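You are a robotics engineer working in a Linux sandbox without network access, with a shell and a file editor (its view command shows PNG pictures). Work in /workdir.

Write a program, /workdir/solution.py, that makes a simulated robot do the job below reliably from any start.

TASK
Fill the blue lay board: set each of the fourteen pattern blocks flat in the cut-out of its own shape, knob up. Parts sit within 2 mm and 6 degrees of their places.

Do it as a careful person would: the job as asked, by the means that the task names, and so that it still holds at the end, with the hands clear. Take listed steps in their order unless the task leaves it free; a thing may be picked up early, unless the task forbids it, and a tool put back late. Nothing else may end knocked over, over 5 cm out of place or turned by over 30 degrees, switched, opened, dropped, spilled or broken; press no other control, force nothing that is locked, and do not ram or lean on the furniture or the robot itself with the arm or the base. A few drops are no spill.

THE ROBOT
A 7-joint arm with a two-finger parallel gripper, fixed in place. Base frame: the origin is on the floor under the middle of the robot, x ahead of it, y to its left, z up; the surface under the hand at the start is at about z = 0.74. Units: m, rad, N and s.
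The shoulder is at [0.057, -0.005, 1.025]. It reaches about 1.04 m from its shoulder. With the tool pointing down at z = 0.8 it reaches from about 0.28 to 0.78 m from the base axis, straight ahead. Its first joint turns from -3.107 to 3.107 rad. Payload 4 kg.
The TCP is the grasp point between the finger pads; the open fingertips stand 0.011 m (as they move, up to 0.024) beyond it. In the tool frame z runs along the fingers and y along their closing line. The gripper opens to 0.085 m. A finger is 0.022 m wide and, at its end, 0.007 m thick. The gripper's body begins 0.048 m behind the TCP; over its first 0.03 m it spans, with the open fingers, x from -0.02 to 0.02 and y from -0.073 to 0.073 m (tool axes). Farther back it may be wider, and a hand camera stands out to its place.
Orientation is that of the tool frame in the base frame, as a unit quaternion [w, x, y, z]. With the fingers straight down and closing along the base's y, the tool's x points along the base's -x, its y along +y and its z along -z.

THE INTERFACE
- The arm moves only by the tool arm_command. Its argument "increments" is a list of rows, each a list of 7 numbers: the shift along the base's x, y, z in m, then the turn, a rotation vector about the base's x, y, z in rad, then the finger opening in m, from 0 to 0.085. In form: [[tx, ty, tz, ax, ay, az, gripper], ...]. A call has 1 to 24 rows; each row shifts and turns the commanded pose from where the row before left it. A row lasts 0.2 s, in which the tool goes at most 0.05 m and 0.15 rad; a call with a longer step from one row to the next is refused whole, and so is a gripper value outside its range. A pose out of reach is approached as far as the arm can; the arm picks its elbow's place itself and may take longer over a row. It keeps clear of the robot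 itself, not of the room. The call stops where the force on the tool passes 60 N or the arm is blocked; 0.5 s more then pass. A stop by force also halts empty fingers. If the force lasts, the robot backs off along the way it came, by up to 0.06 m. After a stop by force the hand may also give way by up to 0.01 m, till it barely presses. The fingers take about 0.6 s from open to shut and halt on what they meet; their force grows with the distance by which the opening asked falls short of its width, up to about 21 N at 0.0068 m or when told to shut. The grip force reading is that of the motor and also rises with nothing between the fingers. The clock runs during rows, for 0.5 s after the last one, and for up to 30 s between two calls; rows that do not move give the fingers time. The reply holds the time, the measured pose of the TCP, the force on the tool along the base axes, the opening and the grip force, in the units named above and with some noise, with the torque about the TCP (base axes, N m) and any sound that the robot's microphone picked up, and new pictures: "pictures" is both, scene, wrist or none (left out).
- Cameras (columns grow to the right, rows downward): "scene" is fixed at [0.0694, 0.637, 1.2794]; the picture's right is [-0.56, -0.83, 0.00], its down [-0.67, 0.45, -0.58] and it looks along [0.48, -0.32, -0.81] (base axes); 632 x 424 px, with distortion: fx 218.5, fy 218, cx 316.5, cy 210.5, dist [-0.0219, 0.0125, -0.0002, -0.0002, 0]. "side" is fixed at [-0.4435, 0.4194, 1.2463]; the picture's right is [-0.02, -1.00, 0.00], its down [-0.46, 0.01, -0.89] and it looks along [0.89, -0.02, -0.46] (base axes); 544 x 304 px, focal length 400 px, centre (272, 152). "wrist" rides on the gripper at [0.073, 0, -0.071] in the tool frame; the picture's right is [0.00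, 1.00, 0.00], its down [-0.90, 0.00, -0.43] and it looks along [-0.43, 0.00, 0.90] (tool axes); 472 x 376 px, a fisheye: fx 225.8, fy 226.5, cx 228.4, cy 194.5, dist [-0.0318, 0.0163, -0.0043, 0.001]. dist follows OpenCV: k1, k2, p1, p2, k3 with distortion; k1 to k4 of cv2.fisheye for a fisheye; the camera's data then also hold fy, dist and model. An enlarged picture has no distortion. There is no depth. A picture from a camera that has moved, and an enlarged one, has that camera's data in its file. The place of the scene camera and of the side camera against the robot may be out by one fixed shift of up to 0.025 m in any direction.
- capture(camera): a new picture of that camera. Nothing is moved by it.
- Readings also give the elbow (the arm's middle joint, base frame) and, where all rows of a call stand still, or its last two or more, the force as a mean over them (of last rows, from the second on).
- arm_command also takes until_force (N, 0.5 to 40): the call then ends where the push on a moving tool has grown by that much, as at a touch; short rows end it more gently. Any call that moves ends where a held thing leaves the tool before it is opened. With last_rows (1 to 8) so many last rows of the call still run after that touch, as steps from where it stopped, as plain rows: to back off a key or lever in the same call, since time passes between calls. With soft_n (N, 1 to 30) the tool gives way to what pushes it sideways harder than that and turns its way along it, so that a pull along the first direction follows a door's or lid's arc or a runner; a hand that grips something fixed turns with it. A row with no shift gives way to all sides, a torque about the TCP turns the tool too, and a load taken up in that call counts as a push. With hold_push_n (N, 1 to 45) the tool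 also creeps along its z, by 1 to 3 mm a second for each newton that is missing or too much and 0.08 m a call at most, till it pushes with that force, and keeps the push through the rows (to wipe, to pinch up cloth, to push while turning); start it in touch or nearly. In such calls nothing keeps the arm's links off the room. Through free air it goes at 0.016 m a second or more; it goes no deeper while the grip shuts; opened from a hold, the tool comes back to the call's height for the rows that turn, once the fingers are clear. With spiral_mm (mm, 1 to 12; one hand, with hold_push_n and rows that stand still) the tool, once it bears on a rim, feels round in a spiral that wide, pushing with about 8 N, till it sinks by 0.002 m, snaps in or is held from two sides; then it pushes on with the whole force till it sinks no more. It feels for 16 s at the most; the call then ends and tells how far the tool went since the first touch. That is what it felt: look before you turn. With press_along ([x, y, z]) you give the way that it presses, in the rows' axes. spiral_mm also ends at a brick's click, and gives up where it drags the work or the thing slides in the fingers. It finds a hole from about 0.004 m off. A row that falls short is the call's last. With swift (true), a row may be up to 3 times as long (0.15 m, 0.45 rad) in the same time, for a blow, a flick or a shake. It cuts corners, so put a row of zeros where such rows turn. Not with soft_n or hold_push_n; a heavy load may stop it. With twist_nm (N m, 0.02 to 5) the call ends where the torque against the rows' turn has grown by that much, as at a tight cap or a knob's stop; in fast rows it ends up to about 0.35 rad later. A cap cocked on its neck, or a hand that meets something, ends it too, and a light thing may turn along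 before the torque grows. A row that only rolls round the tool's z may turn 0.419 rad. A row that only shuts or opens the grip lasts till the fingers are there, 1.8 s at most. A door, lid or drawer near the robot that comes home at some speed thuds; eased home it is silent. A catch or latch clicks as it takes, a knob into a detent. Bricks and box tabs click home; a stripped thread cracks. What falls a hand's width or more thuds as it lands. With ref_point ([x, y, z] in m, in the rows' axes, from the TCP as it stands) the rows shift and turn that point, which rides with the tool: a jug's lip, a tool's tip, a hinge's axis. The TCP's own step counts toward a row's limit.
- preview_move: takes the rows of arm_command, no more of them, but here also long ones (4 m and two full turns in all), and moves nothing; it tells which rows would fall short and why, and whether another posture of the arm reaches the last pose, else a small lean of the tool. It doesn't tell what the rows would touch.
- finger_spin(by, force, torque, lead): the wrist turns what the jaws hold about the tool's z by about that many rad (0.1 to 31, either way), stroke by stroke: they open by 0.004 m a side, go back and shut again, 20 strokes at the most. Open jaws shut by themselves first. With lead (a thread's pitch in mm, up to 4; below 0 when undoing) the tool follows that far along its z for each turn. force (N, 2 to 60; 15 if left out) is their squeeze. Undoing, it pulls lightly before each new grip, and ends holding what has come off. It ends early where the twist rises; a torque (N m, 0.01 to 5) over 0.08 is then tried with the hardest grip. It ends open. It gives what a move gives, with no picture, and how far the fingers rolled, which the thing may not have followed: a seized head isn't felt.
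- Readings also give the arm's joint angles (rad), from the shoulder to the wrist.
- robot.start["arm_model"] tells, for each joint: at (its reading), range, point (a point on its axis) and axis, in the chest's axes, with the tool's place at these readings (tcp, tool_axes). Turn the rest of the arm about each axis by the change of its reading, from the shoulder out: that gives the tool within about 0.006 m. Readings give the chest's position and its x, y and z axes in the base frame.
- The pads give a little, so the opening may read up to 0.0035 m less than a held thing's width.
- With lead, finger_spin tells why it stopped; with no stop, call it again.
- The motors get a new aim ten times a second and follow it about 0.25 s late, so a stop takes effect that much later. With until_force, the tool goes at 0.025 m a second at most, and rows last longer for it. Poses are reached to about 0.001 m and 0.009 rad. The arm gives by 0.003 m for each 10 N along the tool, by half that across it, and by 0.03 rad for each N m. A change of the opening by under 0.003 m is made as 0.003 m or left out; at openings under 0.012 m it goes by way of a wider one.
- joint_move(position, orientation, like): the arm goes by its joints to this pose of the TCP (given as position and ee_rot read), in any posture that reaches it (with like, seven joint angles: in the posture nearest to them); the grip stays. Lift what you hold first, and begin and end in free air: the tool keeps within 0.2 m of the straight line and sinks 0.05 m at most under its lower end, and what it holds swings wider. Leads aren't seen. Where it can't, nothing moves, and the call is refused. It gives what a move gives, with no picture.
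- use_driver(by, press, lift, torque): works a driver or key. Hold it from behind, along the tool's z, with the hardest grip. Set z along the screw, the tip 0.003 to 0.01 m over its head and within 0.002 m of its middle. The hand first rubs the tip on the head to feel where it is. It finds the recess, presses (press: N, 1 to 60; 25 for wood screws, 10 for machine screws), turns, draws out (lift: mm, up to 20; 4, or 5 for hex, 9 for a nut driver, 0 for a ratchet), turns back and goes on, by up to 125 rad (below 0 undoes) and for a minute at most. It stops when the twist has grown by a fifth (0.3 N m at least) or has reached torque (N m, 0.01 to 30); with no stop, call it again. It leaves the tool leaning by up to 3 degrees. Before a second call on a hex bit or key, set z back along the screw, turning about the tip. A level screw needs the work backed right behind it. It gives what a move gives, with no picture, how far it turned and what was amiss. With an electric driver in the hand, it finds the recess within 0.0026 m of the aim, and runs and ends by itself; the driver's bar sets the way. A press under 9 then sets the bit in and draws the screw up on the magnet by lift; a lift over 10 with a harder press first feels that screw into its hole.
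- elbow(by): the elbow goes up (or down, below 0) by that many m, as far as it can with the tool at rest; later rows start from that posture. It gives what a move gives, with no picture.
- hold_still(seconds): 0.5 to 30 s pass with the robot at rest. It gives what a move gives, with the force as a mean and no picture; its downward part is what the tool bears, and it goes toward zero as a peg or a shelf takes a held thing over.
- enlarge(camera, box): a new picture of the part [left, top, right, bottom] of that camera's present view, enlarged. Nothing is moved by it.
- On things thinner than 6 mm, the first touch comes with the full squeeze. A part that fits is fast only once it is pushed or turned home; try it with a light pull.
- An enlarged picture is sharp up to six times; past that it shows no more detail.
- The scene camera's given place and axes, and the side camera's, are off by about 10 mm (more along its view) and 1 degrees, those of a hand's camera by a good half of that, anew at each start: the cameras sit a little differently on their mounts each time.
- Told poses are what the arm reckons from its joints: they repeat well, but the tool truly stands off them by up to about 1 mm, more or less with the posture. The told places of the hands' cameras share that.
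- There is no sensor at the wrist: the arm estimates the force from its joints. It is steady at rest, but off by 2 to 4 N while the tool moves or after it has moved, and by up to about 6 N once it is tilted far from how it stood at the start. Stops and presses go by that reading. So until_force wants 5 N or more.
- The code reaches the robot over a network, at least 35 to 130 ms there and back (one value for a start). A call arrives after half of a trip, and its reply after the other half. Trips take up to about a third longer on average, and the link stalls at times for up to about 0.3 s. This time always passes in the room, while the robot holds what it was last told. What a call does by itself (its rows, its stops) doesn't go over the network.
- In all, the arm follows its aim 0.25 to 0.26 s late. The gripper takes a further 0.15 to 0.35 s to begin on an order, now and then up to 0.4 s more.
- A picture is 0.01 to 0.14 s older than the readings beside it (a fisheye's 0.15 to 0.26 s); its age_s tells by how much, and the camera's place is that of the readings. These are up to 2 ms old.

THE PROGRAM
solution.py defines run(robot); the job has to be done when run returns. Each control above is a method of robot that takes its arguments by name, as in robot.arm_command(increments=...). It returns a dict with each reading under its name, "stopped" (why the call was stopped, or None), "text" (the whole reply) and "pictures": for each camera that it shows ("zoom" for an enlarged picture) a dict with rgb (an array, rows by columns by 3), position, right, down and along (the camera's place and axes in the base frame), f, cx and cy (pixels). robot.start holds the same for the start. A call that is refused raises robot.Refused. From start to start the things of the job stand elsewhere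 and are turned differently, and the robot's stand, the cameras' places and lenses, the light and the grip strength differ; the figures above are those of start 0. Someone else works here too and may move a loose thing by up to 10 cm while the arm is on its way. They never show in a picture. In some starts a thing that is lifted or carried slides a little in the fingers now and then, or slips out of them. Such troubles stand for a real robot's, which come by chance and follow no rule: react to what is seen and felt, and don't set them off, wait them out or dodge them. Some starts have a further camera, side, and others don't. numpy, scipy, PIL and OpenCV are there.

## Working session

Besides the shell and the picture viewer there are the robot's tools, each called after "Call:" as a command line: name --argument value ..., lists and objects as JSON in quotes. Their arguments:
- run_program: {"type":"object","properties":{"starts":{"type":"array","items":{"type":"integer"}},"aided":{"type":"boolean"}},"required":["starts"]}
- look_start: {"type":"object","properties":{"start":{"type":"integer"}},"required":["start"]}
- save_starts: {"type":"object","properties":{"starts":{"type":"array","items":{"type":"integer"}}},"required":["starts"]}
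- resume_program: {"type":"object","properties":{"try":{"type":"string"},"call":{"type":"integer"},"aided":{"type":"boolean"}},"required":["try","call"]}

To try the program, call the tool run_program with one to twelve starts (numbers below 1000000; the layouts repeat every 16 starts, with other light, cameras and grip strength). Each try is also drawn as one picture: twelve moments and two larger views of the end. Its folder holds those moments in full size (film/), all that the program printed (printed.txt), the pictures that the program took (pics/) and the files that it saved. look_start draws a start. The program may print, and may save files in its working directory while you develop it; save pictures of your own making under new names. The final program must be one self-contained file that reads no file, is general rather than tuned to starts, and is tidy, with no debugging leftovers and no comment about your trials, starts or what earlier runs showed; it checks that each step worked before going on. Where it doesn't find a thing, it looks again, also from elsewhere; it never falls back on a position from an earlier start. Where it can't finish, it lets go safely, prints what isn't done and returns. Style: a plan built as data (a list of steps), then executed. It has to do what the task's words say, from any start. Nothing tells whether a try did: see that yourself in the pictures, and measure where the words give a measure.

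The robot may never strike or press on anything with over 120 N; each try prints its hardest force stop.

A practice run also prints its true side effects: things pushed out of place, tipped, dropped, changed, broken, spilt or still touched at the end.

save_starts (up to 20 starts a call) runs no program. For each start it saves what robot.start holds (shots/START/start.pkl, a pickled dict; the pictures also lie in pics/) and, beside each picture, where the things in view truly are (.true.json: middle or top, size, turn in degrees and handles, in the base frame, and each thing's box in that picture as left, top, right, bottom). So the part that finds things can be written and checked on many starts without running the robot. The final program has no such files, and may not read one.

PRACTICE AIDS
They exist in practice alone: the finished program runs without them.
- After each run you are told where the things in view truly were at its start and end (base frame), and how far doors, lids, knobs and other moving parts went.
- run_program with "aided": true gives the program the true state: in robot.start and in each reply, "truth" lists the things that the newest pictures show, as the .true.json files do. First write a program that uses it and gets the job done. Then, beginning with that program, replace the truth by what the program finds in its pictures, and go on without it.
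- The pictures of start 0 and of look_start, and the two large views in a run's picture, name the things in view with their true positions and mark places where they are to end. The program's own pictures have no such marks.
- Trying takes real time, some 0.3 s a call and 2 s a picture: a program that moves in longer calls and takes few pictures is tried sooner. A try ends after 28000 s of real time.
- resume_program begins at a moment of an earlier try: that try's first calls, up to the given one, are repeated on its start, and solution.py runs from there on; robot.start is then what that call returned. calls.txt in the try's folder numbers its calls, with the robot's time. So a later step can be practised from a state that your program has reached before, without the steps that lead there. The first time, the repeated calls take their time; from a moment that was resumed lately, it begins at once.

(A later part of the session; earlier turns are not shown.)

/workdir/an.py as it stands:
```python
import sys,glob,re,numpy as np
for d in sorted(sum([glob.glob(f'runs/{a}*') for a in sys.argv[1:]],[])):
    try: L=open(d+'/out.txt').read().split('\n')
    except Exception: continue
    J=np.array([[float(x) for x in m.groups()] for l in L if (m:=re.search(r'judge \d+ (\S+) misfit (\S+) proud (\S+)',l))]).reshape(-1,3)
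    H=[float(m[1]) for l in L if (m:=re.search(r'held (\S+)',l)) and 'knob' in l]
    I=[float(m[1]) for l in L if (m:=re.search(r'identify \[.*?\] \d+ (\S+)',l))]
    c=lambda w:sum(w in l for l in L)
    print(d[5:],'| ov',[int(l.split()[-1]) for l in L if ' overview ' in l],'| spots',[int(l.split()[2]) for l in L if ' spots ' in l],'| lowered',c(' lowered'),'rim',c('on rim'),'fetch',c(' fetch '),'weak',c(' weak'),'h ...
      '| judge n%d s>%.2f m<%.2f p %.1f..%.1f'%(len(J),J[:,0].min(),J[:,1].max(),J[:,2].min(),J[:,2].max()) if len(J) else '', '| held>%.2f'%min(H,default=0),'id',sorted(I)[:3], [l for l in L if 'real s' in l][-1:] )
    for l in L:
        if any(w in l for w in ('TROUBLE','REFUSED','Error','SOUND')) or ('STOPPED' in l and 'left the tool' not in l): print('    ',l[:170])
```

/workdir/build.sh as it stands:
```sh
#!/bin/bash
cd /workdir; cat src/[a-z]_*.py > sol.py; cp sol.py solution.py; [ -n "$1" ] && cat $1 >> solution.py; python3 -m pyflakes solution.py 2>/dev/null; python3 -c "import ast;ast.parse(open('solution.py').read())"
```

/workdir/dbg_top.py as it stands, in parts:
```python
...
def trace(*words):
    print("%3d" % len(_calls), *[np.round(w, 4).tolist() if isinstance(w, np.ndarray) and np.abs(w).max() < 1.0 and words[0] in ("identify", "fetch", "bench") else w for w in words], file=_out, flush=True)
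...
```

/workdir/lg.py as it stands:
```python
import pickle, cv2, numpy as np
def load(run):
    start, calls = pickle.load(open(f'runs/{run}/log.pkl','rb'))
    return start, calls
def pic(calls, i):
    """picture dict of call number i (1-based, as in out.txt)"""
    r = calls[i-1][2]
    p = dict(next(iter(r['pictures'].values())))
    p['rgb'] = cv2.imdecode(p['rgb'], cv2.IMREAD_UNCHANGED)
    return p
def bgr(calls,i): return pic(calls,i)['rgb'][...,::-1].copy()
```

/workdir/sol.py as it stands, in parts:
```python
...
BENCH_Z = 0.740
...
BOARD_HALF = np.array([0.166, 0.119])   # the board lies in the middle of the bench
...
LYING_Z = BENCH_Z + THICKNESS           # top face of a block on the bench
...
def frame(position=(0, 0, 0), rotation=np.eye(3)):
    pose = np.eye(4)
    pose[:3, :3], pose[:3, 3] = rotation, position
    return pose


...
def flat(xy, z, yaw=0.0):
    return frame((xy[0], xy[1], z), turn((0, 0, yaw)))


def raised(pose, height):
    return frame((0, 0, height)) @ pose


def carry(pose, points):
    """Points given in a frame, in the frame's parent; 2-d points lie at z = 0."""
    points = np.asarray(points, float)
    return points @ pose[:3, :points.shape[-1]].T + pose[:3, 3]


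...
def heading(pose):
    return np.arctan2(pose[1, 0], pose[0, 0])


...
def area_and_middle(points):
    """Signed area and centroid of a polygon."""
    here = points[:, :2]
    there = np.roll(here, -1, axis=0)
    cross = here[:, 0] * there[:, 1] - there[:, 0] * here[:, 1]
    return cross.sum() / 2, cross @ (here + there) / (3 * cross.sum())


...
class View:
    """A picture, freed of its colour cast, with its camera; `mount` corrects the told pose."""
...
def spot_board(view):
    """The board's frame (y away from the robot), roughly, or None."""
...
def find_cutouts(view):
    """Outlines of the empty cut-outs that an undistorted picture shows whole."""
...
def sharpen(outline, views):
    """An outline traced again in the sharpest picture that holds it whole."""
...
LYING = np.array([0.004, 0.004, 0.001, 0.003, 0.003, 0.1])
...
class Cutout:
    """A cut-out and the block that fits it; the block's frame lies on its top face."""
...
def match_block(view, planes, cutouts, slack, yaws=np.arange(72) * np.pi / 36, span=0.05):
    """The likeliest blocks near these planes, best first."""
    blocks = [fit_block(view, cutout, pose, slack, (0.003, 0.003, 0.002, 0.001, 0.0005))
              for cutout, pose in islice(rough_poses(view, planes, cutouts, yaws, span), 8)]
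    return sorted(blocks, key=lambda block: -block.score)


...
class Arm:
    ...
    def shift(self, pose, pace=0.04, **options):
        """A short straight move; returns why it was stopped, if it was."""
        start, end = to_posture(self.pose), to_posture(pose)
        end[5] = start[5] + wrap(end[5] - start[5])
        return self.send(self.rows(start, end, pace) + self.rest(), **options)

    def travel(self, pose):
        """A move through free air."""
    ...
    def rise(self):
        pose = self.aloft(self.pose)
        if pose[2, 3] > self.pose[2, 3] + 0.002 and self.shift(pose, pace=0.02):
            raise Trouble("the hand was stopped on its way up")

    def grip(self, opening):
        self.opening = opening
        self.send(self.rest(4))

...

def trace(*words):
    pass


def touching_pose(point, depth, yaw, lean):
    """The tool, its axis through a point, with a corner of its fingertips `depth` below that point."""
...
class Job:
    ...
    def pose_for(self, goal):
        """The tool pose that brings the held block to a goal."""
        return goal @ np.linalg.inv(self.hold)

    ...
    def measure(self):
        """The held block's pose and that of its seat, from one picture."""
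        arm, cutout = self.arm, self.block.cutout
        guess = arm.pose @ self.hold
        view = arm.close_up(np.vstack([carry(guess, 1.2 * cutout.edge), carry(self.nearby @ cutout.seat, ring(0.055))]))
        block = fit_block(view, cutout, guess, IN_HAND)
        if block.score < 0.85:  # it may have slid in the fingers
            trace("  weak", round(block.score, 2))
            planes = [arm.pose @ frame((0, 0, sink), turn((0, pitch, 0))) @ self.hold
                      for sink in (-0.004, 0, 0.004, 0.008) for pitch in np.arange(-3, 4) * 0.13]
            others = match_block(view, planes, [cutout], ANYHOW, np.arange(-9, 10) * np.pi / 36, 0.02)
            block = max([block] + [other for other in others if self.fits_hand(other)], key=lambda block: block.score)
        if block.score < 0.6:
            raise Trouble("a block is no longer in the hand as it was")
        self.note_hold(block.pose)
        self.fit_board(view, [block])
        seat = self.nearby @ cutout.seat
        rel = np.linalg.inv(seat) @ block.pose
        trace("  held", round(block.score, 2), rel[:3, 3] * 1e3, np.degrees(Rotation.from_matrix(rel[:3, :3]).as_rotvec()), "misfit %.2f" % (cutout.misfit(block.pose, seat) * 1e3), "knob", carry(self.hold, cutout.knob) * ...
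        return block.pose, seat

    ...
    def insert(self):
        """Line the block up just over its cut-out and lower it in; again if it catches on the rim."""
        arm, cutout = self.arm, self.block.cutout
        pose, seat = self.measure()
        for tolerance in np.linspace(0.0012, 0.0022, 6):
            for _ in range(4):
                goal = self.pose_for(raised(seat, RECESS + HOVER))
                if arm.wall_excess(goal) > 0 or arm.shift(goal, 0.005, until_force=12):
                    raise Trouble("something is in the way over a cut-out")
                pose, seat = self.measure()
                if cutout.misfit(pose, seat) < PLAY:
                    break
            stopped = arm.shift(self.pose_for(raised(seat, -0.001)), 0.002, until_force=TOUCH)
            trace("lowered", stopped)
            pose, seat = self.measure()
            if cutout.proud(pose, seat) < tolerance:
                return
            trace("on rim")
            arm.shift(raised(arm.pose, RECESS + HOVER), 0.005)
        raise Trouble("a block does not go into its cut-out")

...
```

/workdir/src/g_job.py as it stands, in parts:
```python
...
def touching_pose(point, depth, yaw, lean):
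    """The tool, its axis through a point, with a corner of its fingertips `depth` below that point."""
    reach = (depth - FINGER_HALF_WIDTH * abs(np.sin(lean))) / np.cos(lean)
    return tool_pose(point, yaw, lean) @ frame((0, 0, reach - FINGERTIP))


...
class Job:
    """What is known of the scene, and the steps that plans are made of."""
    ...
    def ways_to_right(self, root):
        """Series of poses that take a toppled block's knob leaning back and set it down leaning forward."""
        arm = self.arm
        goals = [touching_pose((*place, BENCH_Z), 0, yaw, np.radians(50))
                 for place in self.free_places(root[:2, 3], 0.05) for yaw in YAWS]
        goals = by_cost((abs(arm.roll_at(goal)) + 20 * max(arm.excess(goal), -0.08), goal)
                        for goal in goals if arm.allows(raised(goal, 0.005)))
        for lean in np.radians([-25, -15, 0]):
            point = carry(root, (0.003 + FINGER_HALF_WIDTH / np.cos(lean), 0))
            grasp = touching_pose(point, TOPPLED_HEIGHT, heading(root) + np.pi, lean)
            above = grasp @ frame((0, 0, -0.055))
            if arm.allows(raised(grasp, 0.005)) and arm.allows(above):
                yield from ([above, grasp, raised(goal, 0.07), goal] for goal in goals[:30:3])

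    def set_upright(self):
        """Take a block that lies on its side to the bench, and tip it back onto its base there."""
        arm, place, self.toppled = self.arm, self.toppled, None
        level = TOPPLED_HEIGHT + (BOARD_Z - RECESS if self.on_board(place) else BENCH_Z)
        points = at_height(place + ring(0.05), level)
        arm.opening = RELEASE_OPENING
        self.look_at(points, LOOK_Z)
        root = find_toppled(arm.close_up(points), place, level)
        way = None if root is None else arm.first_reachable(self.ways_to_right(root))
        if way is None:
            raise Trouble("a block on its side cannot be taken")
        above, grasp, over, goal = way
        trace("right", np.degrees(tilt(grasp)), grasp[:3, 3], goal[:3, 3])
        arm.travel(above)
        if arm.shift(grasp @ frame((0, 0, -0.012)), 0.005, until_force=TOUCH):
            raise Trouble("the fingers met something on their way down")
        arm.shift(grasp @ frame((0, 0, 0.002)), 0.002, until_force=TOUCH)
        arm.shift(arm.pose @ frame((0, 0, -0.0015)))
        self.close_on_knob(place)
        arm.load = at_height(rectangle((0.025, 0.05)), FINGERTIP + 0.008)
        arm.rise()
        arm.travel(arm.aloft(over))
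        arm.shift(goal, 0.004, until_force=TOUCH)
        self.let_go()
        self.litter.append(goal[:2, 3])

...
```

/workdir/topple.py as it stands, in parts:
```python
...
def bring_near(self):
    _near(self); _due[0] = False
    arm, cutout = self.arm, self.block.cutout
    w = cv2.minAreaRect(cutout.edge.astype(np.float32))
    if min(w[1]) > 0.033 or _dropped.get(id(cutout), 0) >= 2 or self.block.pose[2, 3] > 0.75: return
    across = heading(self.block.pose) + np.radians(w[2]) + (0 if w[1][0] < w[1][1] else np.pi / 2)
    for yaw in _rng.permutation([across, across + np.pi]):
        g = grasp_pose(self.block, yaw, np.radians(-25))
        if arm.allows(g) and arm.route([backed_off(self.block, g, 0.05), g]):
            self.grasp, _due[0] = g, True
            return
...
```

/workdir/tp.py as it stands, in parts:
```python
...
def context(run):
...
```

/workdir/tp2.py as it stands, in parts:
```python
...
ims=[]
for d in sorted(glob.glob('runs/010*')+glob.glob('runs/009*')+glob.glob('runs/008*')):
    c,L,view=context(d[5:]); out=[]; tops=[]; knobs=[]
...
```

```bash
cd /workdir; grep -E "DROP|TROUBLE|right|RIGHT|toppled|real s|STOPPED" runs/012_start3/out.txt | grep -v "bring_over" | cut -c1-200; python3 - <<'E'
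from lg import *
import re
s,c=load('012_start3')
L=open('runs/012_start3/out.txt').read().split('\n')
for l in L:
    if ' right ' in l:
        n=int(l.split()[0]); print(l)
        for i in range(n,n+11):
            name,k,r=c[i]
            if name=='arm_command': print('    ',i+1,len(k['increments']),np.round(r['position'],4),r['opening'],r.get('mean force'),(r['stopped'] or '')[:70])
E
```

```text
 59 toppled? 0.13 [ 0.51 -0.01] 0.4363323129985824
 59 TROUBLE identify Trouble('no block where one was expected')
153 DROP [('yoke block', [0.46, 0.313, 0.753], 0)]
183 toppled? 0.14 [ 0.5  -0.05] 0.6981317007977318
183 TROUBLE identify Trouble('no block where one was expected')
207 DROP [('yoke block', [0.374, -0.157, 0.769], 111)]
237 toppled? 1.95 [ 0.39 -0.15] -1.134464013796315
237 TROUBLE identify Trouble('a block lies on its side')
241 toppled? 1.98 [ 0.39 -0.15] -1.134464013796315
242 right 24.99999999999999 [ 0.4  -0.16  0.78] [ 0.39 -0.35  0.76]
258 RIGHTED [('yoke block', [0.389, -0.364, 0.753], 0), ('cuff block', [0.311, -0.264, 0.753], 0)]
282 DROP [('pocket block', [0.536, -0.055, 0.771], 16)]
379 DROP []
476 DROP [('cuff block', [0.518, 0.087, 0.763], 104)]
506 toppled? 1.91 [0.52 0.09] 2.617993877991494
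506 TROUBLE identify Trouble('a block lies on its side')
510 toppled? 1.93 [0.52 0.09] 2.617993877991494
511 right 24.99999999999999 [0.51 0.09 0.78] [0.47 0.16 0.76]
518 STOPPED stopped in row 2: the held thing left the tool; the commanded pose is now the measured one
518 TROUBLE set_upright Trouble('a block slipped out of the fingers')
575 DROP [('cuff block', [0.367, -0.298, 0.749], 104)]
605 toppled? 1.88 [0.52 0.08] 2.617993877991494
605 TROUBLE identify Trouble('a block lies on its side')
609 toppled? 1.88 [0.52 0.08] 2.617993877991494
610 right 24.99999999999999 [0.51 0.09 0.78] [0.49 0.17 0.76]
617 STOPPED stopped in row 2: the held thing left the tool; the commanded pose is now the measured one
617 TROUBLE set_upright Trouble('the fingers did not close on a knob')
623 toppled? 2.0 [ 0.37 -0.3 ] -0.4363323129985831
623 TROUBLE identify Trouble('a block lies on its side')
627 toppled? 1.99 [ 0.36 -0.29] -0.4363323129985831
628 right 24.99999999999999 [ 0.38 -0.3   0.77] [ 0.36 -0.3   0.76]
644 RIGHTED [('cuff block', [0.364, -0.294, 0.753], 0)]
678 TROUBLE insert Trouble('something is in the way over a cut-out')
714 toppled? 1.9 [0.53 0.09] 2.530727415391778
714 TROUBLE identify Trouble('a block lies on its side')
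718 toppled? 1.91 [0.53 0.09] 2.530727415391778
719 right 24.999999999999957 [0.51 0.1  0.78] [0.49 0.17 0.76]
730 TROUBLE set_upright Trouble('a block slipped out of the fingers')
864 DROP [('collar block', [0.533, -0.381, 0.753], 0)]
913 DROP [('cuff block', [0.496, 0.208, 0.749], 103)]
963 DROP [('collar block', [0.488, -0.032, 0.771], 100)]
993 toppled? 1.96 [ 0.49 -0.04] 2.356194490192345
993 TROUBLE identify Trouble('a block lies on its side')
997 toppled? 1.95 [ 0.49 -0.04] 2.356194490192345
998 right 24.99999999999999 [ 0.48 -0.02  0.78] [ 0.51 -0.28  0.76]
1015 RIGHTED [('collar block', [0.513, -0.282, 0.753], 0)]
1019 toppled? 2.0 [0.5 0.2] 1.9198621771937623
1019 TROUBLE identify Trouble('a block lies on its side')
1023 toppled? 1.99 [0.5 0.2] 1.9198621771937623
1024 right 24.99999999999999 [0.49 0.22 0.77] [0.48 0.16 0.76]
1040 RIGHTED [('cuff block', [0.479, 0.171, 0.753], 0)]
1109 toppled? 1.1 [ 0.38 -0.06] 1.3962634015954636
1109 TROUBLE identify Trouble('no block where one was expected')
1133 DROP [('cuff block', [0.477, 0.208, 0.749], 104)]
1187 toppled? 1.68 [0.48 0.2 ] 1.7453292519943295
1187 TROUBLE identify Trouble('no block where one was expected')
1215 toppled? 1.99 [0.48 0.2 ] 1.5707963267948963
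1215 TROUBLE identify Trouble('a block lies on its side')
1219 toppled? 2.0 [0.48 0.2 ] 1.5707963267948963
1220 right 24.99999999999999 [0.48 0.22 0.77] [0.48 0.16 0.76]
1236 RIGHTED [('cuff block', [0.479, 0.172, 0.753], 0)]
1320 real s 1397 cpu 293
242 right 24.99999999999999 [ 0.4  -0.16  0.78] [ 0.39 -0.35  0.76]
     244 17 [ 0.4068 -0.1853  0.8311] 0.022 [-0.29, 1.48, -0.23] 
     245 11 [ 0.3976 -0.168   0.7916] 0.022 [-0.74, 0.88, 0.5] 
     246 10 [ 0.3961 -0.1658  0.7845] 0.022 None stopped in row 8: the force on the tool changed by as much as was aske
     247 3 [ 0.3965 -0.1665  0.7856] 0.022 [-1.44, 0.15, -0.76] 
     248 4 [ 0.3965 -0.1665  0.7856] 0.0127 [-1.32, 0.03, -0.9] 
     249 5 [ 0.3959 -0.1664  0.8319] 0.0127 [-0.18, -0.36, -2.44] 
     251 16 [ 0.3851 -0.3481  0.834 ] 0.0127 [-0.3, 0.33, -0.01] 
     252 20 [ 0.3851 -0.3484  0.7801] 0.0125 None stopped in row 16: the force on the tool changed by as much as was ask
     253 4 [ 0.3851 -0.3484  0.7801] 0.0225 [0.74, -1.21, 1.33] 
511 right 24.99999999999999 [0.51 0.09 0.78] [0.47 0.16 0.76]
     513 7 [0.4866 0.1062 0.8307] 0.0225 [0.66, -0.36, -0.04] 
     514 11 [0.5016 0.0965 0.7909] 0.0225 [-0.49, -0.74, -0.17] 
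     515 9 [0.5051 0.0947 0.7844] 0.0225 None stopped in row 7: the force on the tool changed by as much as was aske
     516 3 [0.5045 0.0954 0.7856] 0.0225 [-0.04, -1.72, -0.1] 
     517 4 [0.5044 0.0954 0.786 ] 0.0112 [0.01, -1.95, 0.52] 
     518 5 [0.5043 0.0957 0.8115] 0.0 None stopped in row 2: the held thing left the tool; the commanded pose is 
     519 4 [0.5043 0.0956 0.812 ] 0.022 [-0.67, -2.09, -1.63] 
     520 3 [0.5041 0.0957 0.8231] 0.022 [-0.23, -0.82, -1.89] 
610 right 24.99999999999999 [0.51 0.09 0.78] [0.49 0.17 0.76]
     612 24 [0.4875 0.1094 0.8334] 0.022 None 
     613 7 [0.4887 0.1064 0.8292] 0.022 [0.65, -0.53, 0.5] 
     614 11 [0.5022 0.0954 0.7912] 0.022 [-1.66, 0.33, 2.51] 
     615 10 [0.5057 0.0943 0.7843] 0.022 None stopped in row 8: the force on the tool changed by as much as was aske
     616 3 [0.5058 0.0942 0.7853] 0.022 [-2.15, -0.05, 1.63] 
     617 4 [0.5058 0.0948 0.79  ] 0.0 [-2.83, -0.2, 4.92] stopped in row 2: the held thing left the tool; the commanded pose is 
     618 4 [0.5058 0.0948 0.7899] 0.022 [-0.13, -0.55, 0.23] 
     619 4 [0.5053 0.0952 0.8231] 0.022 [0.35, 0.4, 0.25] 
628 right 24.99999999999999 [ 0.38 -0.3   0.77] [ 0.36 -0.3   0.76]
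     630 20 [ 0.4012 -0.3116  0.8167] 0.022 [-3.0, 0.36, 0.28] 
     631 11 [ 0.3847 -0.3037  0.7775] 0.022 [-1.14, 0.64, -0.72] 
     632 10 [ 0.3798 -0.3024  0.7664] 0.022 [0.65, -1.59, 5.15] 
     633 3 [ 0.3797 -0.3022  0.7665] 0.022 [-0.7, -1.51, 1.91] 
     634 4 [ 0.38   -0.3023  0.7668] 0.0127 [-0.71, -1.3, 1.88] 
     635 6 [ 0.379  -0.3019  0.8306] 0.0127 [-2.22, 0.48, -2.73] 
     637 14 [ 0.3568 -0.2962  0.8345] 0.0127 [-0.69, -0.37, -0.46] 
     638 20 [ 0.3575 -0.2965  0.7744] 0.0127 None stopped in row 17: the force on the tool changed by as much as was ask
     639 4 [ 0.3568 -0.2956  0.7744] 0.0225 [-0.97, -1.39, 0.5] 
719 right 24.999999999999957 [0.51 0.1  0.78] [0.49 0.17 0.76]
     721 24 [0.4941 0.1148 0.8339] 0.022 None 
     722 6 [0.4943 0.1112 0.8298] 0.022 [-0.53, -0.34, -0.19] 
     723 11 [0.5089 0.1017 0.7909] 0.022 [-0.48, 1.4, 0.69] 
     724 10 [0.5132 0.0987 0.7844] 0.022 None stopped in row 9: the force on the tool changed by as much as was aske
     725 3 [0.5128 0.0992 0.7855] 0.022 [-0.09, 1.63, 0.08] 
     726 4 [0.5128 0.0991 0.7856] 0.012 [-0.1, 1.72, 0.19] 
     727 5 [0.5126 0.0991 0.8317] 0.0115 [-0.83, -0.47, -1.25] 
     729 17 [0.4884 0.168  0.8336] 0.0115 [-2.04, 0.86, 0.62] 
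     730 20 [0.4894 0.1687 0.7787] 0.0 None stopped in row 17: the force on the tool changed by as much as was ask
998 right 24.99999999999999 [ 0.48 -0.02  0.78] [ 0.51 -0.28  0.76]
     1000 7 [ 0.4636 -0.0078  0.8302] 0.0215 [-0.5, -0.23, -1.01] 
     1001 11 [ 0.4761 -0.0217  0.7916] 0.0215 [-1.53, -0.64, -0.07] 
     1002 10 [ 0.4786 -0.0231  0.7843] 0.0215 None stopped in row 8: the force on the tool changed by as much as was aske
     1003 3 [ 0.4786 -0.0229  0.7857] 0.0215 [-1.95, -0.8, -0.14] 
     1004 4 [ 0.4789 -0.0228  0.7862] 0.0127 [-0.29, -0.33, 0.6] 
     1005 5 [ 0.478  -0.0223  0.8315] 0.0127 [-0.91, -0.39, -1.64] 
     1007 24 [ 0.505  -0.2804  0.8333] 0.0127 None 
     1008 1 [ 0.5052 -0.2803  0.8337] 0.0127 [-0.4, 1.18, -0.04] 
     1009 20 [ 0.5057 -0.2808  0.775 ] 0.0127 None stopped in row 18: the force on the tool changed by as much as was ask
1024 right 24.99999999999999 [0.49 0.22 0.77] [0.48 0.16 0.76]
     1026 13 [0.4844 0.2427 0.8163] 0.0215 [-2.03, 0.76, 0.91] 
     1027 11 [0.4897 0.2256 0.7776] 0.0215 [-3.24, 0.64, -0.26] 
     1028 10 [0.4917 0.2201 0.7665] 0.0215 [-2.27, 1.68, 3.43] 
     1029 3 [0.4909 0.2209 0.7665] 0.0215 [-2.33, 0.68, 0.05] 
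     1030 4 [0.4908 0.2209 0.7667] 0.0127 [-2.16, 0.39, 0.48] 
     1031 6 [0.4908 0.2204 0.8317] 0.0127 [-1.64, -0.93, -0.22] 
     1033 13 [0.4812 0.1644 0.8338] 0.0127 [-2.7, 0.53, -1.27] 
     1034 20 [0.4806 0.1644 0.7753] 0.0127 None stopped in row 17: the force on the tool changed by as much as was ask
     1035 4 [0.4806 0.1645 0.7754] 0.0225 [-2.74, -0.46, 0.17] 
1220 right 24.99999999999999 [0.48 0.22 0.77] [0.48 0.16 0.76]
     1222 6 [0.4762 0.2447 0.8162] 0.0215 [-1.5, 2.24, -1.21] 
     1223 11 [0.4764 0.2265 0.7777] 0.0215 [-1.5, 1.68, -0.08] 
     1224 10 [0.4763 0.2216 0.7665] 0.0215 [-3.55, 3.15, 2.76] 
     1225 3 [0.4764 0.2216 0.7666] 0.0215 [-3.05, 2.47, -1.07] 
     1226 4 [0.4764 0.2216 0.7667] 0.0127 [-2.9, 1.87, -1.12] 
     1227 6 [0.4765 0.2217 0.8315] 0.0127 [-2.37, -0.38, -0.63] 
     1229 14 [0.4812 0.1639 0.8339] 0.0127 [-2.88, 2.42, -0.95] 
     1230 20 [0.4814 0.1642 0.7737] 0.0127 None stopped in row 18: the force on the tool changed by as much as was ask
     1231 4 [0.4815 0.1642 0.7737] 0.0225 [-0.38, 0.94, 0.56] 
```

```bash
cd /workdir && python3 - <<'E'
p='src/g_job.py'; s=open(p).read()
s=s.replace("for lean in np.radians([-25, -15, 0]):","for lean in np.radians([-15, 0]):")
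s=s.replace("        arm.shift(arm.pose @ frame((0, 0, -0.0015)))\n","")
open(p,'w').write(s)
E
cat > push.py <<'E'

# ---- development only: shove the board once, to exercise following it
_check = Job.check
_pushed = []
def check(self):
    _check(self)
    if len(self.filled) in (3, 11) and len(self.filled) not in _pushed:
        _pushed.append(len(self.filled))
        arm = self.arm
        board = self.moved @ self.board
        for x in (0.06, -0.06, 0.0, 0.1, -0.1):
            place = carry(board, (x, -BOARD_HALF[1] - 0.02))
            if min([np.linalg.norm(place[:2] - o) for o in self.litter], default=1) > 0.075: break
        pose = touching_pose((*place[:2], BENCH_Z + 0.005), 0, heading(board), 0)
        arm.opening = 0.0
        arm.travel(raised(pose, 0.07)); arm.shift(pose, 0.01, until_force=10)
        arm.shift(frame(0.035 * board[:3, 1]) @ pose, 0.004)
        arm.shift(frame(0.02 * board[:3, 1]) @ pose, 0.004)
        arm.rise(); arm.grip(0.028)
        r = self.robot.capture(camera="scene")
        trace("PUSHED", [(t["centre"], t["yaw"]) for t in r.get("truth", []) if "board" in t["name"]])
Job.check = check
E
cat dbg.py topple.py push.py > dbg_top.py; sed -i 's/_dropped.get(id(cutout), 0) >= 2/_dropped.get(id(cutout), 0) >= 1/' dbg_top.py; ./build.sh dbg_top.py; cat t12.py
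```

```text
from lg import *
import sol; from sol import *
import re,time,glob,json
np.set_printoptions(precision=2, suppress=True, linewidth=200)
for s in range(16):
    st=pickle.load(open(f'shots/{s}/start.pkl','rb'))
    tr=[t for f in glob.glob(f'shots/{s}/pics/*.true.json') for t in json.load(open(f))['things']]
    tr=tr['things'] if isinstance(tr,dict) and 'things' in tr else tr
    b=([t for t in tr if 'board' in t['name']]+[{'centre':[0,0,0]}])[0]
    out=[]
    for cam,p in st['pictures'].items():
        r=spot_board(View(p)); out.append((cam,None if r is None else (np.round((r[:2,3]-np.array(b['centre'])[:2])*1e3).tolist(),round(np.degrees(heading(r))))))
    print(s,out)
```

Call:
run_program --starts '[10]' --aided true

```text
start 10: the program ran to its end; ended at 1197 s after 986 calls; force stops 0; side effects: none; picture: runs/013_start10/film.png
truly, at the start (base frame, m): skirt block middle [0.575, -0.182, 0.753], turned -73.0 degrees; skirt block middle [0.388, 0.316, 0.753], turned 88.0 degrees; bodice block middle [0.427, -0.284, 0.753], turned -116.0 degrees; bodice block middle [0.325, 0.413, 0.753], turned 167.0 degrees; bodice block middle [0.652, 0.13, 0.753], turned -21.0 degrees; bodice block middle [0.336, -0.423, 0.753], turned -106.0 degrees; sleeve block middle [0.345, 0.515, 0.753], turned 38.0 degrees; sleeve block middle [0.636, -0.311, 0.753], turned 164.0 degrees; yoke block middle [0.305, 0.184, 0.753], turned -70.0 degrees; collar block middle [0.531, -0.298, 0.753], turned -71.0 degrees; facing block middle [0.556, 0.552, 0.753], turned -64.0 degrees; pocket block middle [0.495, -0.423, 0.753], turned -73.0 degrees; cuff block middle [0.462, -0.187, 0.753], turned 49.0 degrees; cuff block middle [0.569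, 0.29, 0.753], turned 41.0 degrees; lay board middle [0.475, 0.052, 0.749], turned -90.0 degrees
truly, at the end (base frame, m): skirt block middle [0.466, 0.174, 0.767], turned -85.0 degrees; skirt block middle [0.471, 0.11, 0.767], turned 95.0 degrees; bodice block middle [0.572, 0.193, 0.767], turned -85.0 degrees; bodice block middle [0.577, 0.133, 0.767], turned -85.0 degrees; bodice block middle [0.583, 0.075, 0.767], turned -85.0 degrees; bodice block middle [0.588, 0.017, 0.767], turned -85.0 degrees; sleeve block middle [0.51, 0.038, 0.767], turned -85.0 degrees; sleeve block middle [0.572, -0.055, 0.767], turned -85.0 degrees; yoke block middle [0.619, -0.052, 0.767], turned -85.0 degrees; collar block middle [0.463, 0.035, 0.767], turned -85.0 degrees; facing block middle [0.514, -0.029, 0.767], turned -85.0 degrees; pocket block middle [0.519, -0.076, 0.767], turned -85.0 degrees; cuff block middle [0.47, -0.044, 0.767], turned -85.0 degrees; cuff block middle [0.428, 0.042, 0.767], turned -85.0 degrees; lay board middle [0.518, 0.06, 0.749], turned -85.0 degrees
bring_over: a block slipped out of the fingers
identify: a block lies on its side
identify: no block where one was expected
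bring_over: a block slipped out of the fingers
identify: a block lies on its side
pick: a block was moved
bring_over: a block slipped out of the fingers
bring_over: a block slipped out of the fingers
identify: a block lies on its side
bring_over: a block slipped out of the fingers
identify: a block lies on its side
bring_over: a block slipped out of the fingers
identify: a block lies on its side
insert: the board is not where it was
All 14 blocks lie in their cut-outs.
```

```bash
cd /workdir && grep -E "DROP|TROUBLE|right|RIGHT|PUSHED|follow|real s|STOPPED" runs/013_start10/out.txt | grep -v "bring_over" | cut -c1-200; python3 an.py 013 | head -1
```

```text
 80 DROP [('skirt block', [0.575, -0.182, 0.753], 0), ('cuff block', [0.515, -0.081, 0.764], 111)]
 86 follow [ 0. -0.] 0.001499950885772705
110 TROUBLE identify Trouble('a block lies on its side')
115 right 15.000000000000018 [ 0.5  -0.07  0.78] [0.5  0.38 0.76]
130 RIGHTED [('skirt block', [0.388, 0.316, 0.753], 0), ('cuff block', [0.505, 0.386, 0.753], 0), ('cuff block', [0.569, 0.29, 0.753], 0)]
134 TROUBLE identify Trouble('no block where one was expected')
158 DROP [('collar block', [0.393, -0.026, 0.77], 101)]
164 follow [ 0. -0.] 0.001499950885772705
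188 TROUBLE identify Trouble('a block lies on its side')
193 right 15.000000000000043 [ 0.4  -0.02  0.78] [ 0.51 -0.3   0.76]
208 RIGHTED [('bodice block', [0.427, -0.284, 0.753], 0), ('collar block', [0.508, -0.301, 0.753], 0)]
217 TROUBLE pick Trouble('a block was moved')
221 follow [-0. -0.] 5.960464477539063e-08
315 PUSHED [([0.496, 0.055, 0.749], -88.0)]
338 DROP [('pocket block', [0.35, 0.07, 0.753], 0)]
344 follow [ 0.02 -0.01] 0.027947245357573536
439 DROP [('cuff block', [0.496, -0.033, 0.765], 115)]
445 follow [ 0.02 -0.01] 0.0009967395827734649
469 TROUBLE identify Trouble('a block lies on its side')
474 right 15.000000000000018 [ 0.49 -0.05  0.78] [ 0.42 -0.24  0.76]
490 RIGHTED [('cuff block', [0.422, -0.248, 0.753], 0)]
610 DROP [('yoke block', [0.37, 0.315, 0.751], 111)]
616 follow [ 0.02 -0.01] 0.0012930316072238268
666 TROUBLE identify Trouble('a block lies on its side')
671 right 15.000000000000018 [0.35 0.33 0.77] [0.37 0.27 0.76]
686 RIGHTED [('yoke block', [0.387, 0.281, 0.753], 0)]
726 DROP [('facing block', [0.392, 0.138, 0.768], 117)]
732 follow [ 0.02 -0.01] 0.001856842752970378
756 TROUBLE identify Trouble('a block lies on its side')
761 right 15.000000000000018 [0.38 0.15 0.78] [0.53 0.29 0.76]
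776 RIGHTED [('facing block', [0.543, 0.286, 0.753], 0)]
808 PUSHED [([0.518, 0.06, 0.749], -85.0)]
840 TROUBLE insert Trouble('the board is not where it was')
850 follow [ 0.05 -0.03] 0.029878591419554068
960 follow [ 0.05 -0.03] 0.0020024324079783717
986 real s 1058 cpu 248
013_start10 | ov [14, 14, 14, 14, 14] | spots [14, 15, 14, 15, 12, 9, 5, 4, 3] | lowered 14 rim 0 fetch 3 weak 0 hid 0 | judge n28 s>0.93 m<1.17 p -0.8..1.2 | held>0.87 id [0.0, 0.0, 0.0] ['986 real s 1058 cpu 248']
```

Call:
save_starts --starts '[1000,1001,1002,1003,1004,1005,1006,1007,1008,1009,1010,1011,1012,1013,1014,1015,1016,1017,1018,1019]'

```text
shots/1000: start.pkl, pics/000_scene.true.json, pics/000_wrist.true.json, pics/000_side.true.json
shots/1001: start.pkl, pics/000_scene.true.json, pics/000_wrist.true.json, pics/000_side.true.json
shots/1002: start.pkl, pics/000_scene.true.json, pics/000_wrist.true.json, pics/000_side.true.json
shots/1003: start.pkl, pics/000_scene.true.json, pics/000_wrist.true.json, pics/000_side.true.json
shots/1004: start.pkl, pics/000_scene.true.json, pics/000_wrist.true.json, pics/000_side.true.json
shots/1005: start.pkl, pics/000_scene.true.json, pics/000_wrist.true.json, pics/000_side.true.json
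shots/1006: start.pkl, pics/000_scene.true.json, pics/000_wrist.true.json, pics/000_side.true.json
shots/1007: start.pkl, pics/000_scene.true.json, pics/000_wrist.true.json, pics/000_side.true.json
shots/1008: start.pkl, pics/000_scene.true.json, pics/000_wrist.true.json, pics/000_side.true.json
shots/1009: start.pkl, pics/000_scene.true.json, pics/000_wrist.true.json, pics/000_side.true.json
shots/1010: start.pkl, pics/000_scene.true.json, pics/000_wrist.true.json, pics/000_side.true.json
shots/1011: start.pkl, pics/000_scene.true.json, pics/000_wrist.true.json, pics/000_side.true.json
shots/1012: start.pkl, pics/000_scene.true.json, pics/000_wrist.true.json, pics/000_side.true.json
shots/1013: start.pkl, pics/000_scene.true.json, pics/000_wrist.true.json, pics/000_side.true.json
shots/1014: start.pkl, pics/000_scene.true.json, pics/000_wrist.true.json, pics/000_side.true.json
shots/1015: start.pkl, pics/000_scene.true.json, pics/000_wrist.true.json, pics/000_side.true.json
shots/1016: start.pkl, pics/000_scene.true.json, pics/000_wrist.true.json, pics/000_side.true.json
shots/1017: start.pkl, pics/000_scene.true.json, pics/000_wrist.true.json, pics/000_side.true.json
shots/1018: start.pkl, pics/000_scene.true.json, pics/000_wrist.true.json, pics/000_side.true.json
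shots/1019: start.pkl, pics/000_scene.true.json, pics/000_wrist.true.json, pics/000_side.true.json
```

Call:
save_starts --starts '[1020,1021,1022,1023,1024,1025,1026,1027,1028,1029,1030,1031,1032,1033,1034,1035,1036,1037,1038,1039]'

```text
shots/1020: start.pkl, pics/000_scene.true.json, pics/000_wrist.true.json, pics/000_side.true.json
shots/1021: start.pkl, pics/000_scene.true.json, pics/000_wrist.true.json, pics/000_side.true.json
shots/1022: start.pkl, pics/000_scene.true.json, pics/000_wrist.true.json, pics/000_side.true.json
shots/1023: start.pkl, pics/000_scene.true.json, pics/000_wrist.true.json, pics/000_side.true.json
shots/1024: start.pkl, pics/000_scene.true.json, pics/000_wrist.true.json, pics/000_side.true.json
shots/1025: start.pkl, pics/000_scene.true.json, pics/000_wrist.true.json, pics/000_side.true.json
shots/1026: start.pkl, pics/000_scene.true.json, pics/000_wrist.true.json, pics/000_side.true.json
shots/1027: start.pkl, pics/000_scene.true.json, pics/000_wrist.true.json, pics/000_side.true.json
shots/1028: start.pkl, pics/000_scene.true.json, pics/000_wrist.true.json, pics/000_side.true.json
shots/1029: start.pkl, pics/000_scene.true.json, pics/000_wrist.true.json, pics/000_side.true.json
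shots/1030: start.pkl, pics/000_scene.true.json, pics/000_wrist.true.json, pics/000_side.true.json
shots/1031: start.pkl, pics/000_scene.true.json, pics/000_wrist.true.json, pics/000_side.true.json
shots/1032: start.pkl, pics/000_scene.true.json, pics/000_wrist.true.json, pics/000_side.true.json
shots/1033: start.pkl, pics/000_scene.true.json, pics/000_wrist.true.json, pics/000_side.true.json
shots/1034: start.pkl, pics/000_scene.true.json, pics/000_wrist.true.json, pics/000_side.true.json
shots/1035: start.pkl, pics/000_scene.true.json, pics/000_wrist.true.json, pics/000_side.true.json
shots/1036: start.pkl, pics/000_scene.true.json, pics/000_wrist.true.json, pics/000_side.true.json
shots/1037: start.pkl, pics/000_scene.true.json, pics/000_wrist.true.json, pics/000_side.true.json
shots/1038: start.pkl, pics/000_scene.true.json, pics/000_wrist.true.json, pics/000_side.true.json
shots/1039: start.pkl, pics/000_scene.true.json, pics/000_wrist.true.json, pics/000_side.true.json
```

Call:
save_starts --starts '[1040,1041,1042,1043,1044,1045,1046,1047,1048,1049,1050,1051,1052,1053,1054,1055,1056,1057,1058,1059]'

```text
shots/1040: start.pkl, pics/000_scene.true.json, pics/000_wrist.true.json, pics/000_side.true.json
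shots/1041: start.pkl, pics/000_scene.true.json, pics/000_wrist.true.json, pics/000_side.true.json
shots/1042: start.pkl, pics/000_scene.true.json, pics/000_wrist.true.json, pics/000_side.true.json
shots/1043: start.pkl, pics/000_scene.true.json, pics/000_wrist.true.json, pics/000_side.true.json
shots/1044: start.pkl, pics/000_scene.true.json, pics/000_wrist.true.json, pics/000_side.true.json
shots/1045: start.pkl, pics/000_scene.true.json, pics/000_wrist.true.json, pics/000_side.true.json
shots/1046: start.pkl, pics/000_scene.true.json, pics/000_wrist.true.json, pics/000_side.true.json
shots/1047: start.pkl, pics/000_scene.true.json, pics/000_wrist.true.json, pics/000_side.true.json
shots/1048: start.pkl, pics/000_scene.true.json, pics/000_wrist.true.json, pics/000_side.true.json
shots/1049: start.pkl, pics/000_scene.true.json, pics/000_wrist.true.json, pics/000_side.true.json
shots/1050: start.pkl, pics/000_scene.true.json, pics/000_wrist.true.json, pics/000_side.true.json
shots/1051: start.pkl, pics/000_scene.true.json, pics/000_wrist.true.json, pics/000_side.true.json
shots/1052: start.pkl, pics/000_scene.true.json, pics/000_wrist.true.json, pics/000_side.true.json
shots/1053: start.pkl, pics/000_scene.true.json, pics/000_wrist.true.json, pics/000_side.true.json
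shots/1054: start.pkl, pics/000_scene.true.json, pics/000_wrist.true.json, pics/000_side.true.json
shots/1055: start.pkl, pics/000_scene.true.json, pics/000_wrist.true.json, pics/000_side.true.json
shots/1056: start.pkl, pics/000_scene.true.json, pics/000_wrist.true.json, pics/000_side.true.json
shots/1057: start.pkl, pics/000_scene.true.json, pics/000_wrist.true.json, pics/000_side.true.json
shots/1058: start.pkl, pics/000_scene.true.json, pics/000_wrist.true.json, pics/000_side.true.json
shots/1059: start.pkl, pics/000_scene.true.json, pics/000_wrist.true.json, pics/000_side.true.json
```

```bash
cd /workdir && cat > t15.py <<'E'
from lg import *
import sol; from sol import *
import glob,json
B={}
def things(s): return [t for f in glob.glob(f'shots/{s}/pics/*.true.json') for t in json.load(open(f))['things']]
S=list(range(16))+list(range(1000,1060))
for s in S:
    for t in things(s):
        if 'board' in t['name']: B[s%16]=(t['centre'][:2],t['yaw'])
B.setdefault(8,([0.405,0.337],-45)); B.setdefault(14,([0.476,0.337],-45))
for s in S[16:]:
    st=pickle.load(open(f'shots/{s}/start.pkl','rb'))
    own=[t for t in things(s) if 'board' in t['name']]
    b=(own[0]['centre'][:2],own[0]['yaw']) if own else B[s%16]
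    out=[]
    for cam in ('wrist','scene','side'):
        if cam not in st['pictures']: continue
        v=View(st['pictures'][cam]); r=spot_board(v)
        out.append('%s %s'%(cam[:2],'-' if r is None else '%d,%d/%d'%(*np.round((r[:2,3]-b[0])*1e3),round(np.degrees(heading(r))-b[1]))))
    w=View(st['pictures']['wrist'])
    print(s,s%16,' | '.join(out),np.round(w.tint,2),int(st['pictures']['wrist']['rgb'].mean()),'' if own else '(board hidden)')
E
python3 t15.py
```

```text
1000 8 wr 8,2/-1 | sc -9,1/0 | si 30,-14/1 [1.04 1.   0.96] 112 
1001 9 wr 5,-3/0 | sc 1,-3/-1 | si -4,31/0 [1.06 0.99 0.95] 108 
1002 10 wr -3,0/0 | sc 6,-28/0 | si 1,10/0 [1.09 1.   0.91] 133 
1003 11 wr -5,1/0 | sc 3,-51/0 | si 28,60/-1 [1.04 1.   0.96] 125 
1004 12 wr -7,-2/0 | sc 20,46/2 | si 11,-15/0 [1.06 1.   0.94] 113 
1005 13 wr 2,3/1 | sc 8,29/0 | si -20,18/0 [1.01 1.   0.98] 136 
1006 14 wr 3,-7/0 | sc 16,10/0 | si 31,20/0 [1.07 1.   0.93] 134 
1007 15 wr -1,-4/0 | sc -9,9/2 | si 19,-10/0 [1.04 0.99 0.98] 125 
1008 0 wr -4,-1/0 | sc -5,49/0 | si -7,20/0 [0.99 1.   1.01] 135 
1009 1 wr -1,0/-1 | sc 7,-5/0 | si 0,38/1 [1.02 1.   0.98] 154 
1010 2 wr -7,-4/0 | sc -2,-17/0 | si 3,35/0 [1.03 1.   0.97] 132 
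1011 3 wr 7,0/0 | sc 28,-20/0 | si 21,38/0 [1.04 0.99 0.97] 119 
1012 4 wr 4,-1/-1 | sc 13,7/2 | si -13,31/0 [1.04 1.   0.95] 129 
1013 5 wr 1,1/1 | sc 5,-2/-1 | si -7,8/0 [1.03 1.01 0.96] 108 (board hidden)
1014 6 wr 3,-8/1 | sc -1,-12/0 | si -4,14/0 [1.02 1.01 0.99] 116 (board hidden)
1015 7 wr -6,2/0 | sc 8,3/0 | si 0,-34/0 [1.03 0.99 0.98] 145 
1016 8 wr -4,-6/0 | sc -28,-21/1 | si -16,21/-1 [1.03 1.   0.97] 139 
1017 9 wr -4,-4/-1 | sc -6,-3/-1 | si -3,14/0 [1.07 1.   0.94] 148 
1018 10 wr -1,2/0 | sc -2,-7/0 | si 12,-5/0 [1.   1.01 0.99] 159 
1019 11 wr 1,-4/0 | sc 17,-39/0 | si 18,-74/0 [1.08 0.99 0.93] 138 
1020 12 wr -5,11/-1 | sc 4,-6/-2 | si 24,54/0 [1.04 0.99 0.98] 121 
1021 13 wr -8,13/0 | sc -7,-21/1 | si 0,-2/-1 [0.98 1.   1.02] 113 
1022 14 wr -3,0/0 | sc 8,-12/0 | si -11,39/0 [1.08 0.99 0.93] 125 
1023 15 wr -4,9/0 | sc 6,2/0 | si 23,-4/0 [1.02 1.01 0.97] 115 
1024 0 wr 1,7/0 | sc 11,16/0 | si 46,-30/0 [1.07 0.99 0.94] 133 
1025 1 wr 7,1/0 | sc -5,-7/0 | si 1,-22/0 [1.05 1.   0.96] 145 
1026 2 wr 0,3/0 | sc 10,57/0 | si 0,11/0 [1.04 0.99 0.97] 131 
1027 3 wr -9,12/0 | sc -17,7/0 | si 0,-28/0 [1.04 1.   0.96] 147 
1028 4 wr 7,2/-1 | sc -3,28/0 | si -15,11/0 [1.06 1.   0.94] 133 (board hidden)
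1029 5 wr -1,-7/0 | sc -4,31/-1 | si 5,-39/0 [1.05 1.   0.96] 131 
1030 6 wr -18,4/0 | sc 3,-3/0 | si 32,-18/-1 [1.05 0.99 0.97] 129 (board hidden)
1031 7 wr 9,-20/0 | sc 17,17/-1 | si -9,21/0 [1.07 0.98 0.97] 118 (board hidden)
1032 8 wr -10,6/-1 | sc 27,26/0 | si -36,37/0 [1.02 0.99 0.99] 128 
1033 9 wr -14,5/0 | sc 4,51/1 | si 23,-8/0 [1.02 1.   0.98] 118 
1034 10 wr 6,0/0 | sc -12,11/1 | si 28,-25/0 [1.05 1.   0.95] 132 
1035 11 wr -3,-2/0 | sc 15,-29/0 | si -2,41/0 [1.11 0.98 0.91] 151 
1036 12 wr 3,-1/-1 | sc -12,49/0 | si -30,28/0 [1.01 1.   0.99] 110 
1037 13 wr 3,2/0 | sc -18,16/1 | si -23,58/0 [1.08 1.   0.91] 123 
1038 14 wr -8,1/0 | sc 9,19/1 | si 42,7/0 [1.05 1.   0.96] 121 (board hidden)
1039 15 wr -1,-8/0 | sc -9,-11/1 | si 2,-7/0 [1.08 0.99 0.92] 123 
1040 0 wr -2,-13/0 | sc 3,35/0 | si 9,-18/0 [1.08 0.98 0.94] 122 
1041 1 wr -4,-7/0 | sc -4,10/0 | si 4,19/0 [1.05 1.   0.95] 122 
1042 2 wr 1,1/0 | sc 22,3/0 | si -4,-3/0 [1.09 0.99 0.91] 132 
1043 3 wr -14,-11/0 | sc 13,-5/0 | si 11,-28/1 [1. 1. 1.] 152 
1044 4 wr -6,-7/0 | sc -4,-3/0 | si 11,-5/0 [1.09 0.98 0.93] 109 
1045 5 wr 5,19/0 | sc 41,-47/0 | si 21,30/1 [1.06 1.   0.95] 121 
1046 6 wr -4,2/0 | sc 1,21/1 | si 22,-8/0 [1.02 0.99 1.  ] 113 
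1047 7 wr -5,-3/0 | sc -9,-19/0 | si 20,48/0 [1.05 0.99 0.95] 133 
1048 8 wr -2,-6/0 | sc 11,-26/2 | si 38,-5/0 [1.01 1.   0.99] 114 
1049 9 wr -6,8/0 | sc 2,4/0 | si -17,33/0 [1.01 1.   0.99] 107 
1050 10 wr 3,-5/0 | sc 1,-13/0 | si -2,-16/0 [1.07 1.   0.93] 132 
1051 11 wr -9,1/0 | sc 17,-18/-1 | si -5,-41/0 [1.03 0.99 0.98] 125 
1052 12 wr 0,-2/0 | sc 6,5/0 | si -7,10/1 [1.02 0.99 0.99] 131 
1053 13 wr -6,-2/1 | sc 10,23/0 | si -18,44/2 [1.02 0.99 0.99] 117 
1054 14 wr 8,11/-1 | sc 12,-3/0 | si 19,-14/0 [1.04 1.   0.96] 125 
1055 15 wr 3,6/0 | sc 10,0/1 | si 9,-34/-1 [1.07 1.01 0.92] 135 
1056 0 wr 1,4/0 | sc 5,16/0 | si -10,24/0 [1.09 0.98 0.92] 126 
1057 1 wr -5,-2/0 | sc -10,-4/0 | si -12,-31/0 [0.93 1.01 1.06] 126 
1058 2 wr -2,-7/0 | sc -9,-2/0 | si 3,-21/0 [1.04 0.99 0.98] 90 
1059 3 wr 3,-6/0 | sc -8,1/1 | si 3,-33/0 [1.01 1.   0.98] 139 
```

```bash
cd /workdir && cat > final.py <<'E'
import glob,re,ast
s=''.join(open(f).read() for f in sorted(glob.glob('src/[a-z]_*.py')))
s=s.replace('def trace(*words):\n    pass\n\n\n','')
s=s.replace('        rel = np.linalg.inv(seat) @ block.pose\n','').replace('stopped = arm.shift(self.pose_for(raised(seat','arm.shift(self.pose_for(raised(seat')
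s=''.join(l for l in s.splitlines(True) if not l.strip().startswith('trace('))
s=re.sub(r'\n{4,}','\n\n\n',s).rstrip('\n')+'\n'
s=re.sub(r'([^\n])\n\n(# -{20,})',r'\1\n\n\n\2',s)
ast.parse(s); assert not re.search(r'\btrace\(|\btruth\b',s)
open('final_solution.py','w').write(s)
print(len(s.splitlines()),'lines; long:',[(i+1,len(l)) for i,l in enumerate(s.splitlines()) if len(l)>120])
E
python3 final.py; python3 -m pyflakes final_solution.py; cat > t16.py <<'E'
from tp import *
c,L,view=context('009_start13')
ov=[int(l.split()[0]) for l in L if ' overview ' in l]
o=view(ov[0]); det=[view(i) for i in range(ov[0]+1,ov[0]+15)]
O=[sharpen(x,det) for x in find_cutouts(o)]
for i,a in enumerate(O):
    for j,b in enumerate(O[:i]):
        if abs(a.area/b.area-1)<0.1:
            t=cKDTree(b.points-b.middle); P=a.points-a.middle
            best=min((np.percentile(t.query(carry(flat((0,0),0,y),P)[:,:2])[0],99),y) for y in np.radians(np.arange(0,360,0.25)))
            print(i,j,'area %.0f %.0f'%(a.area*1e6,b.area*1e6),'dev %.2f mm at %.0f deg'%(best[0]*1e3,np.degrees(best[1])))
E
python3 t16.py
```

```text
1499 lines; long: [(749, 123), (1203, 122)]
4 2 area 1154 1157 dev 0.07 mm at 0 deg
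7 2 area 1131 1157 dev 3.77 mm at 134 deg
7 4 area 1131 1154 dev 3.78 mm at 134 deg
8 6 area 3550 3563 dev 8.58 mm at 1 deg
9 6 area 3717 3563 dev 7.29 mm at 10 deg
9 8 area 3717 3550 dev 7.21 mm at 348 deg
10 2 area 1182 1157 dev 7.00 mm at 90 deg
10 4 area 1182 1154 dev 6.97 mm at 90 deg
10 7 area 1182 1131 dev 7.24 mm at 311 deg
11 6 area 3728 3563 dev 7.25 mm at 12 deg
11 8 area 3728 3550 dev 7.37 mm at 350 deg
11 9 area 3728 3717 dev 4.96 mm at 360 deg
12 5 area 2541 2554 dev 0.24 mm at 0 deg
python3.13: No module named pyflakes
```

```bash
cd /workdir && cat > t17.py <<'E'
from tp import *
import glob
from multiprocessing import Pool
def one(d):
    c,L,view=context(d[5:])
    k=[int(l.split()[0]) for l in L if ' overview 14' in l][0]
    o=view(k); det=[view(i) for i in range(k+1,k+15)]
    C=[Cutout(sharpen(x,det)) for x in find_cutouts(o)]
    area=[abs(area_and_middle(x.edge)[0]) for x in C]
    out=[]
    for l in L:
        m=re.match(r' *(\d+) identify \[(\S+), (\S+)\] (\d+) (\S+) \[(\S+), (\S+), (\S+)\] (\S+)',l)
        if not m or float(m[5])<0.7 or float(m[8])>0.75: continue
        v=view(int(m[1])); B=match_block(v,[flat((float(m[2]),float(m[3])),LYING_Z)],C,LYING)
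        b=B[0]; i=C.index(b.cutout)
        twin=lambda j: j==i or (abs(area[j]/area[i]-1)<0.012 and area[i]<0.003 and abs(C[j].radius-C[i].radius)<0.0007)
        r=[x for x in B if not twin(C.index(x.cutout))]
        out.append((round(float(b.score-(r[0].score if r else 0)),2),round(float(b.score),2),i,C.index(r[0].cutout) if r else -1))
    return d,sorted(out)[:4]
with Pool(4) as p:
    for r in p.map(one,sorted(glob.glob('runs/009*'))): print(*r)
E
OMP_NUM_THREADS=1 python3 t17.py
```

```text
runs/009_start10 [(0.41, 1.0, 10, 8), (0.42, 1.0, 12, 9), (0.43, 1.0, 10, 8), (0.44, 1.0, 8, 10)]
runs/009_start12 [(0.42, 1.0, 10, 6), (0.42, 1.0, 11, 8), (0.42, 1.0, 11, 8), (0.43, 1.0, 8, 11)]
runs/009_start13 [(0.42, 1.0, 9, 6), (0.42, 1.0, 11, 8), (0.43, 1.0, 6, 9), (0.43, 1.0, 8, 11)]
runs/009_start14 [(0.41, 1.0, 9, 11), (0.42, 1.0, 9, 11), (0.42, 1.0, 10, 12), (0.43, 1.0, 12, 10)]
runs/009_start15 [(0.42, 1.0, 4, 1), (0.42, 1.0, 4, 1), (0.42, 1.0, 8, 2), (0.43, 1.0, 1, 4)]
runs/009_start5 [(0.41, 1.0, 10, 13), (0.43, 1.0, 9, 12), (0.43, 1.0, 13, 10), (0.44, 1.0, 12, 9)]
runs/009_start8 [(0.42, 1.0, 10, 8), (0.42, 1.0, 10, 8), (0.42, 1.0, 11, 9), (0.43, 1.0, 8, 10)]
```

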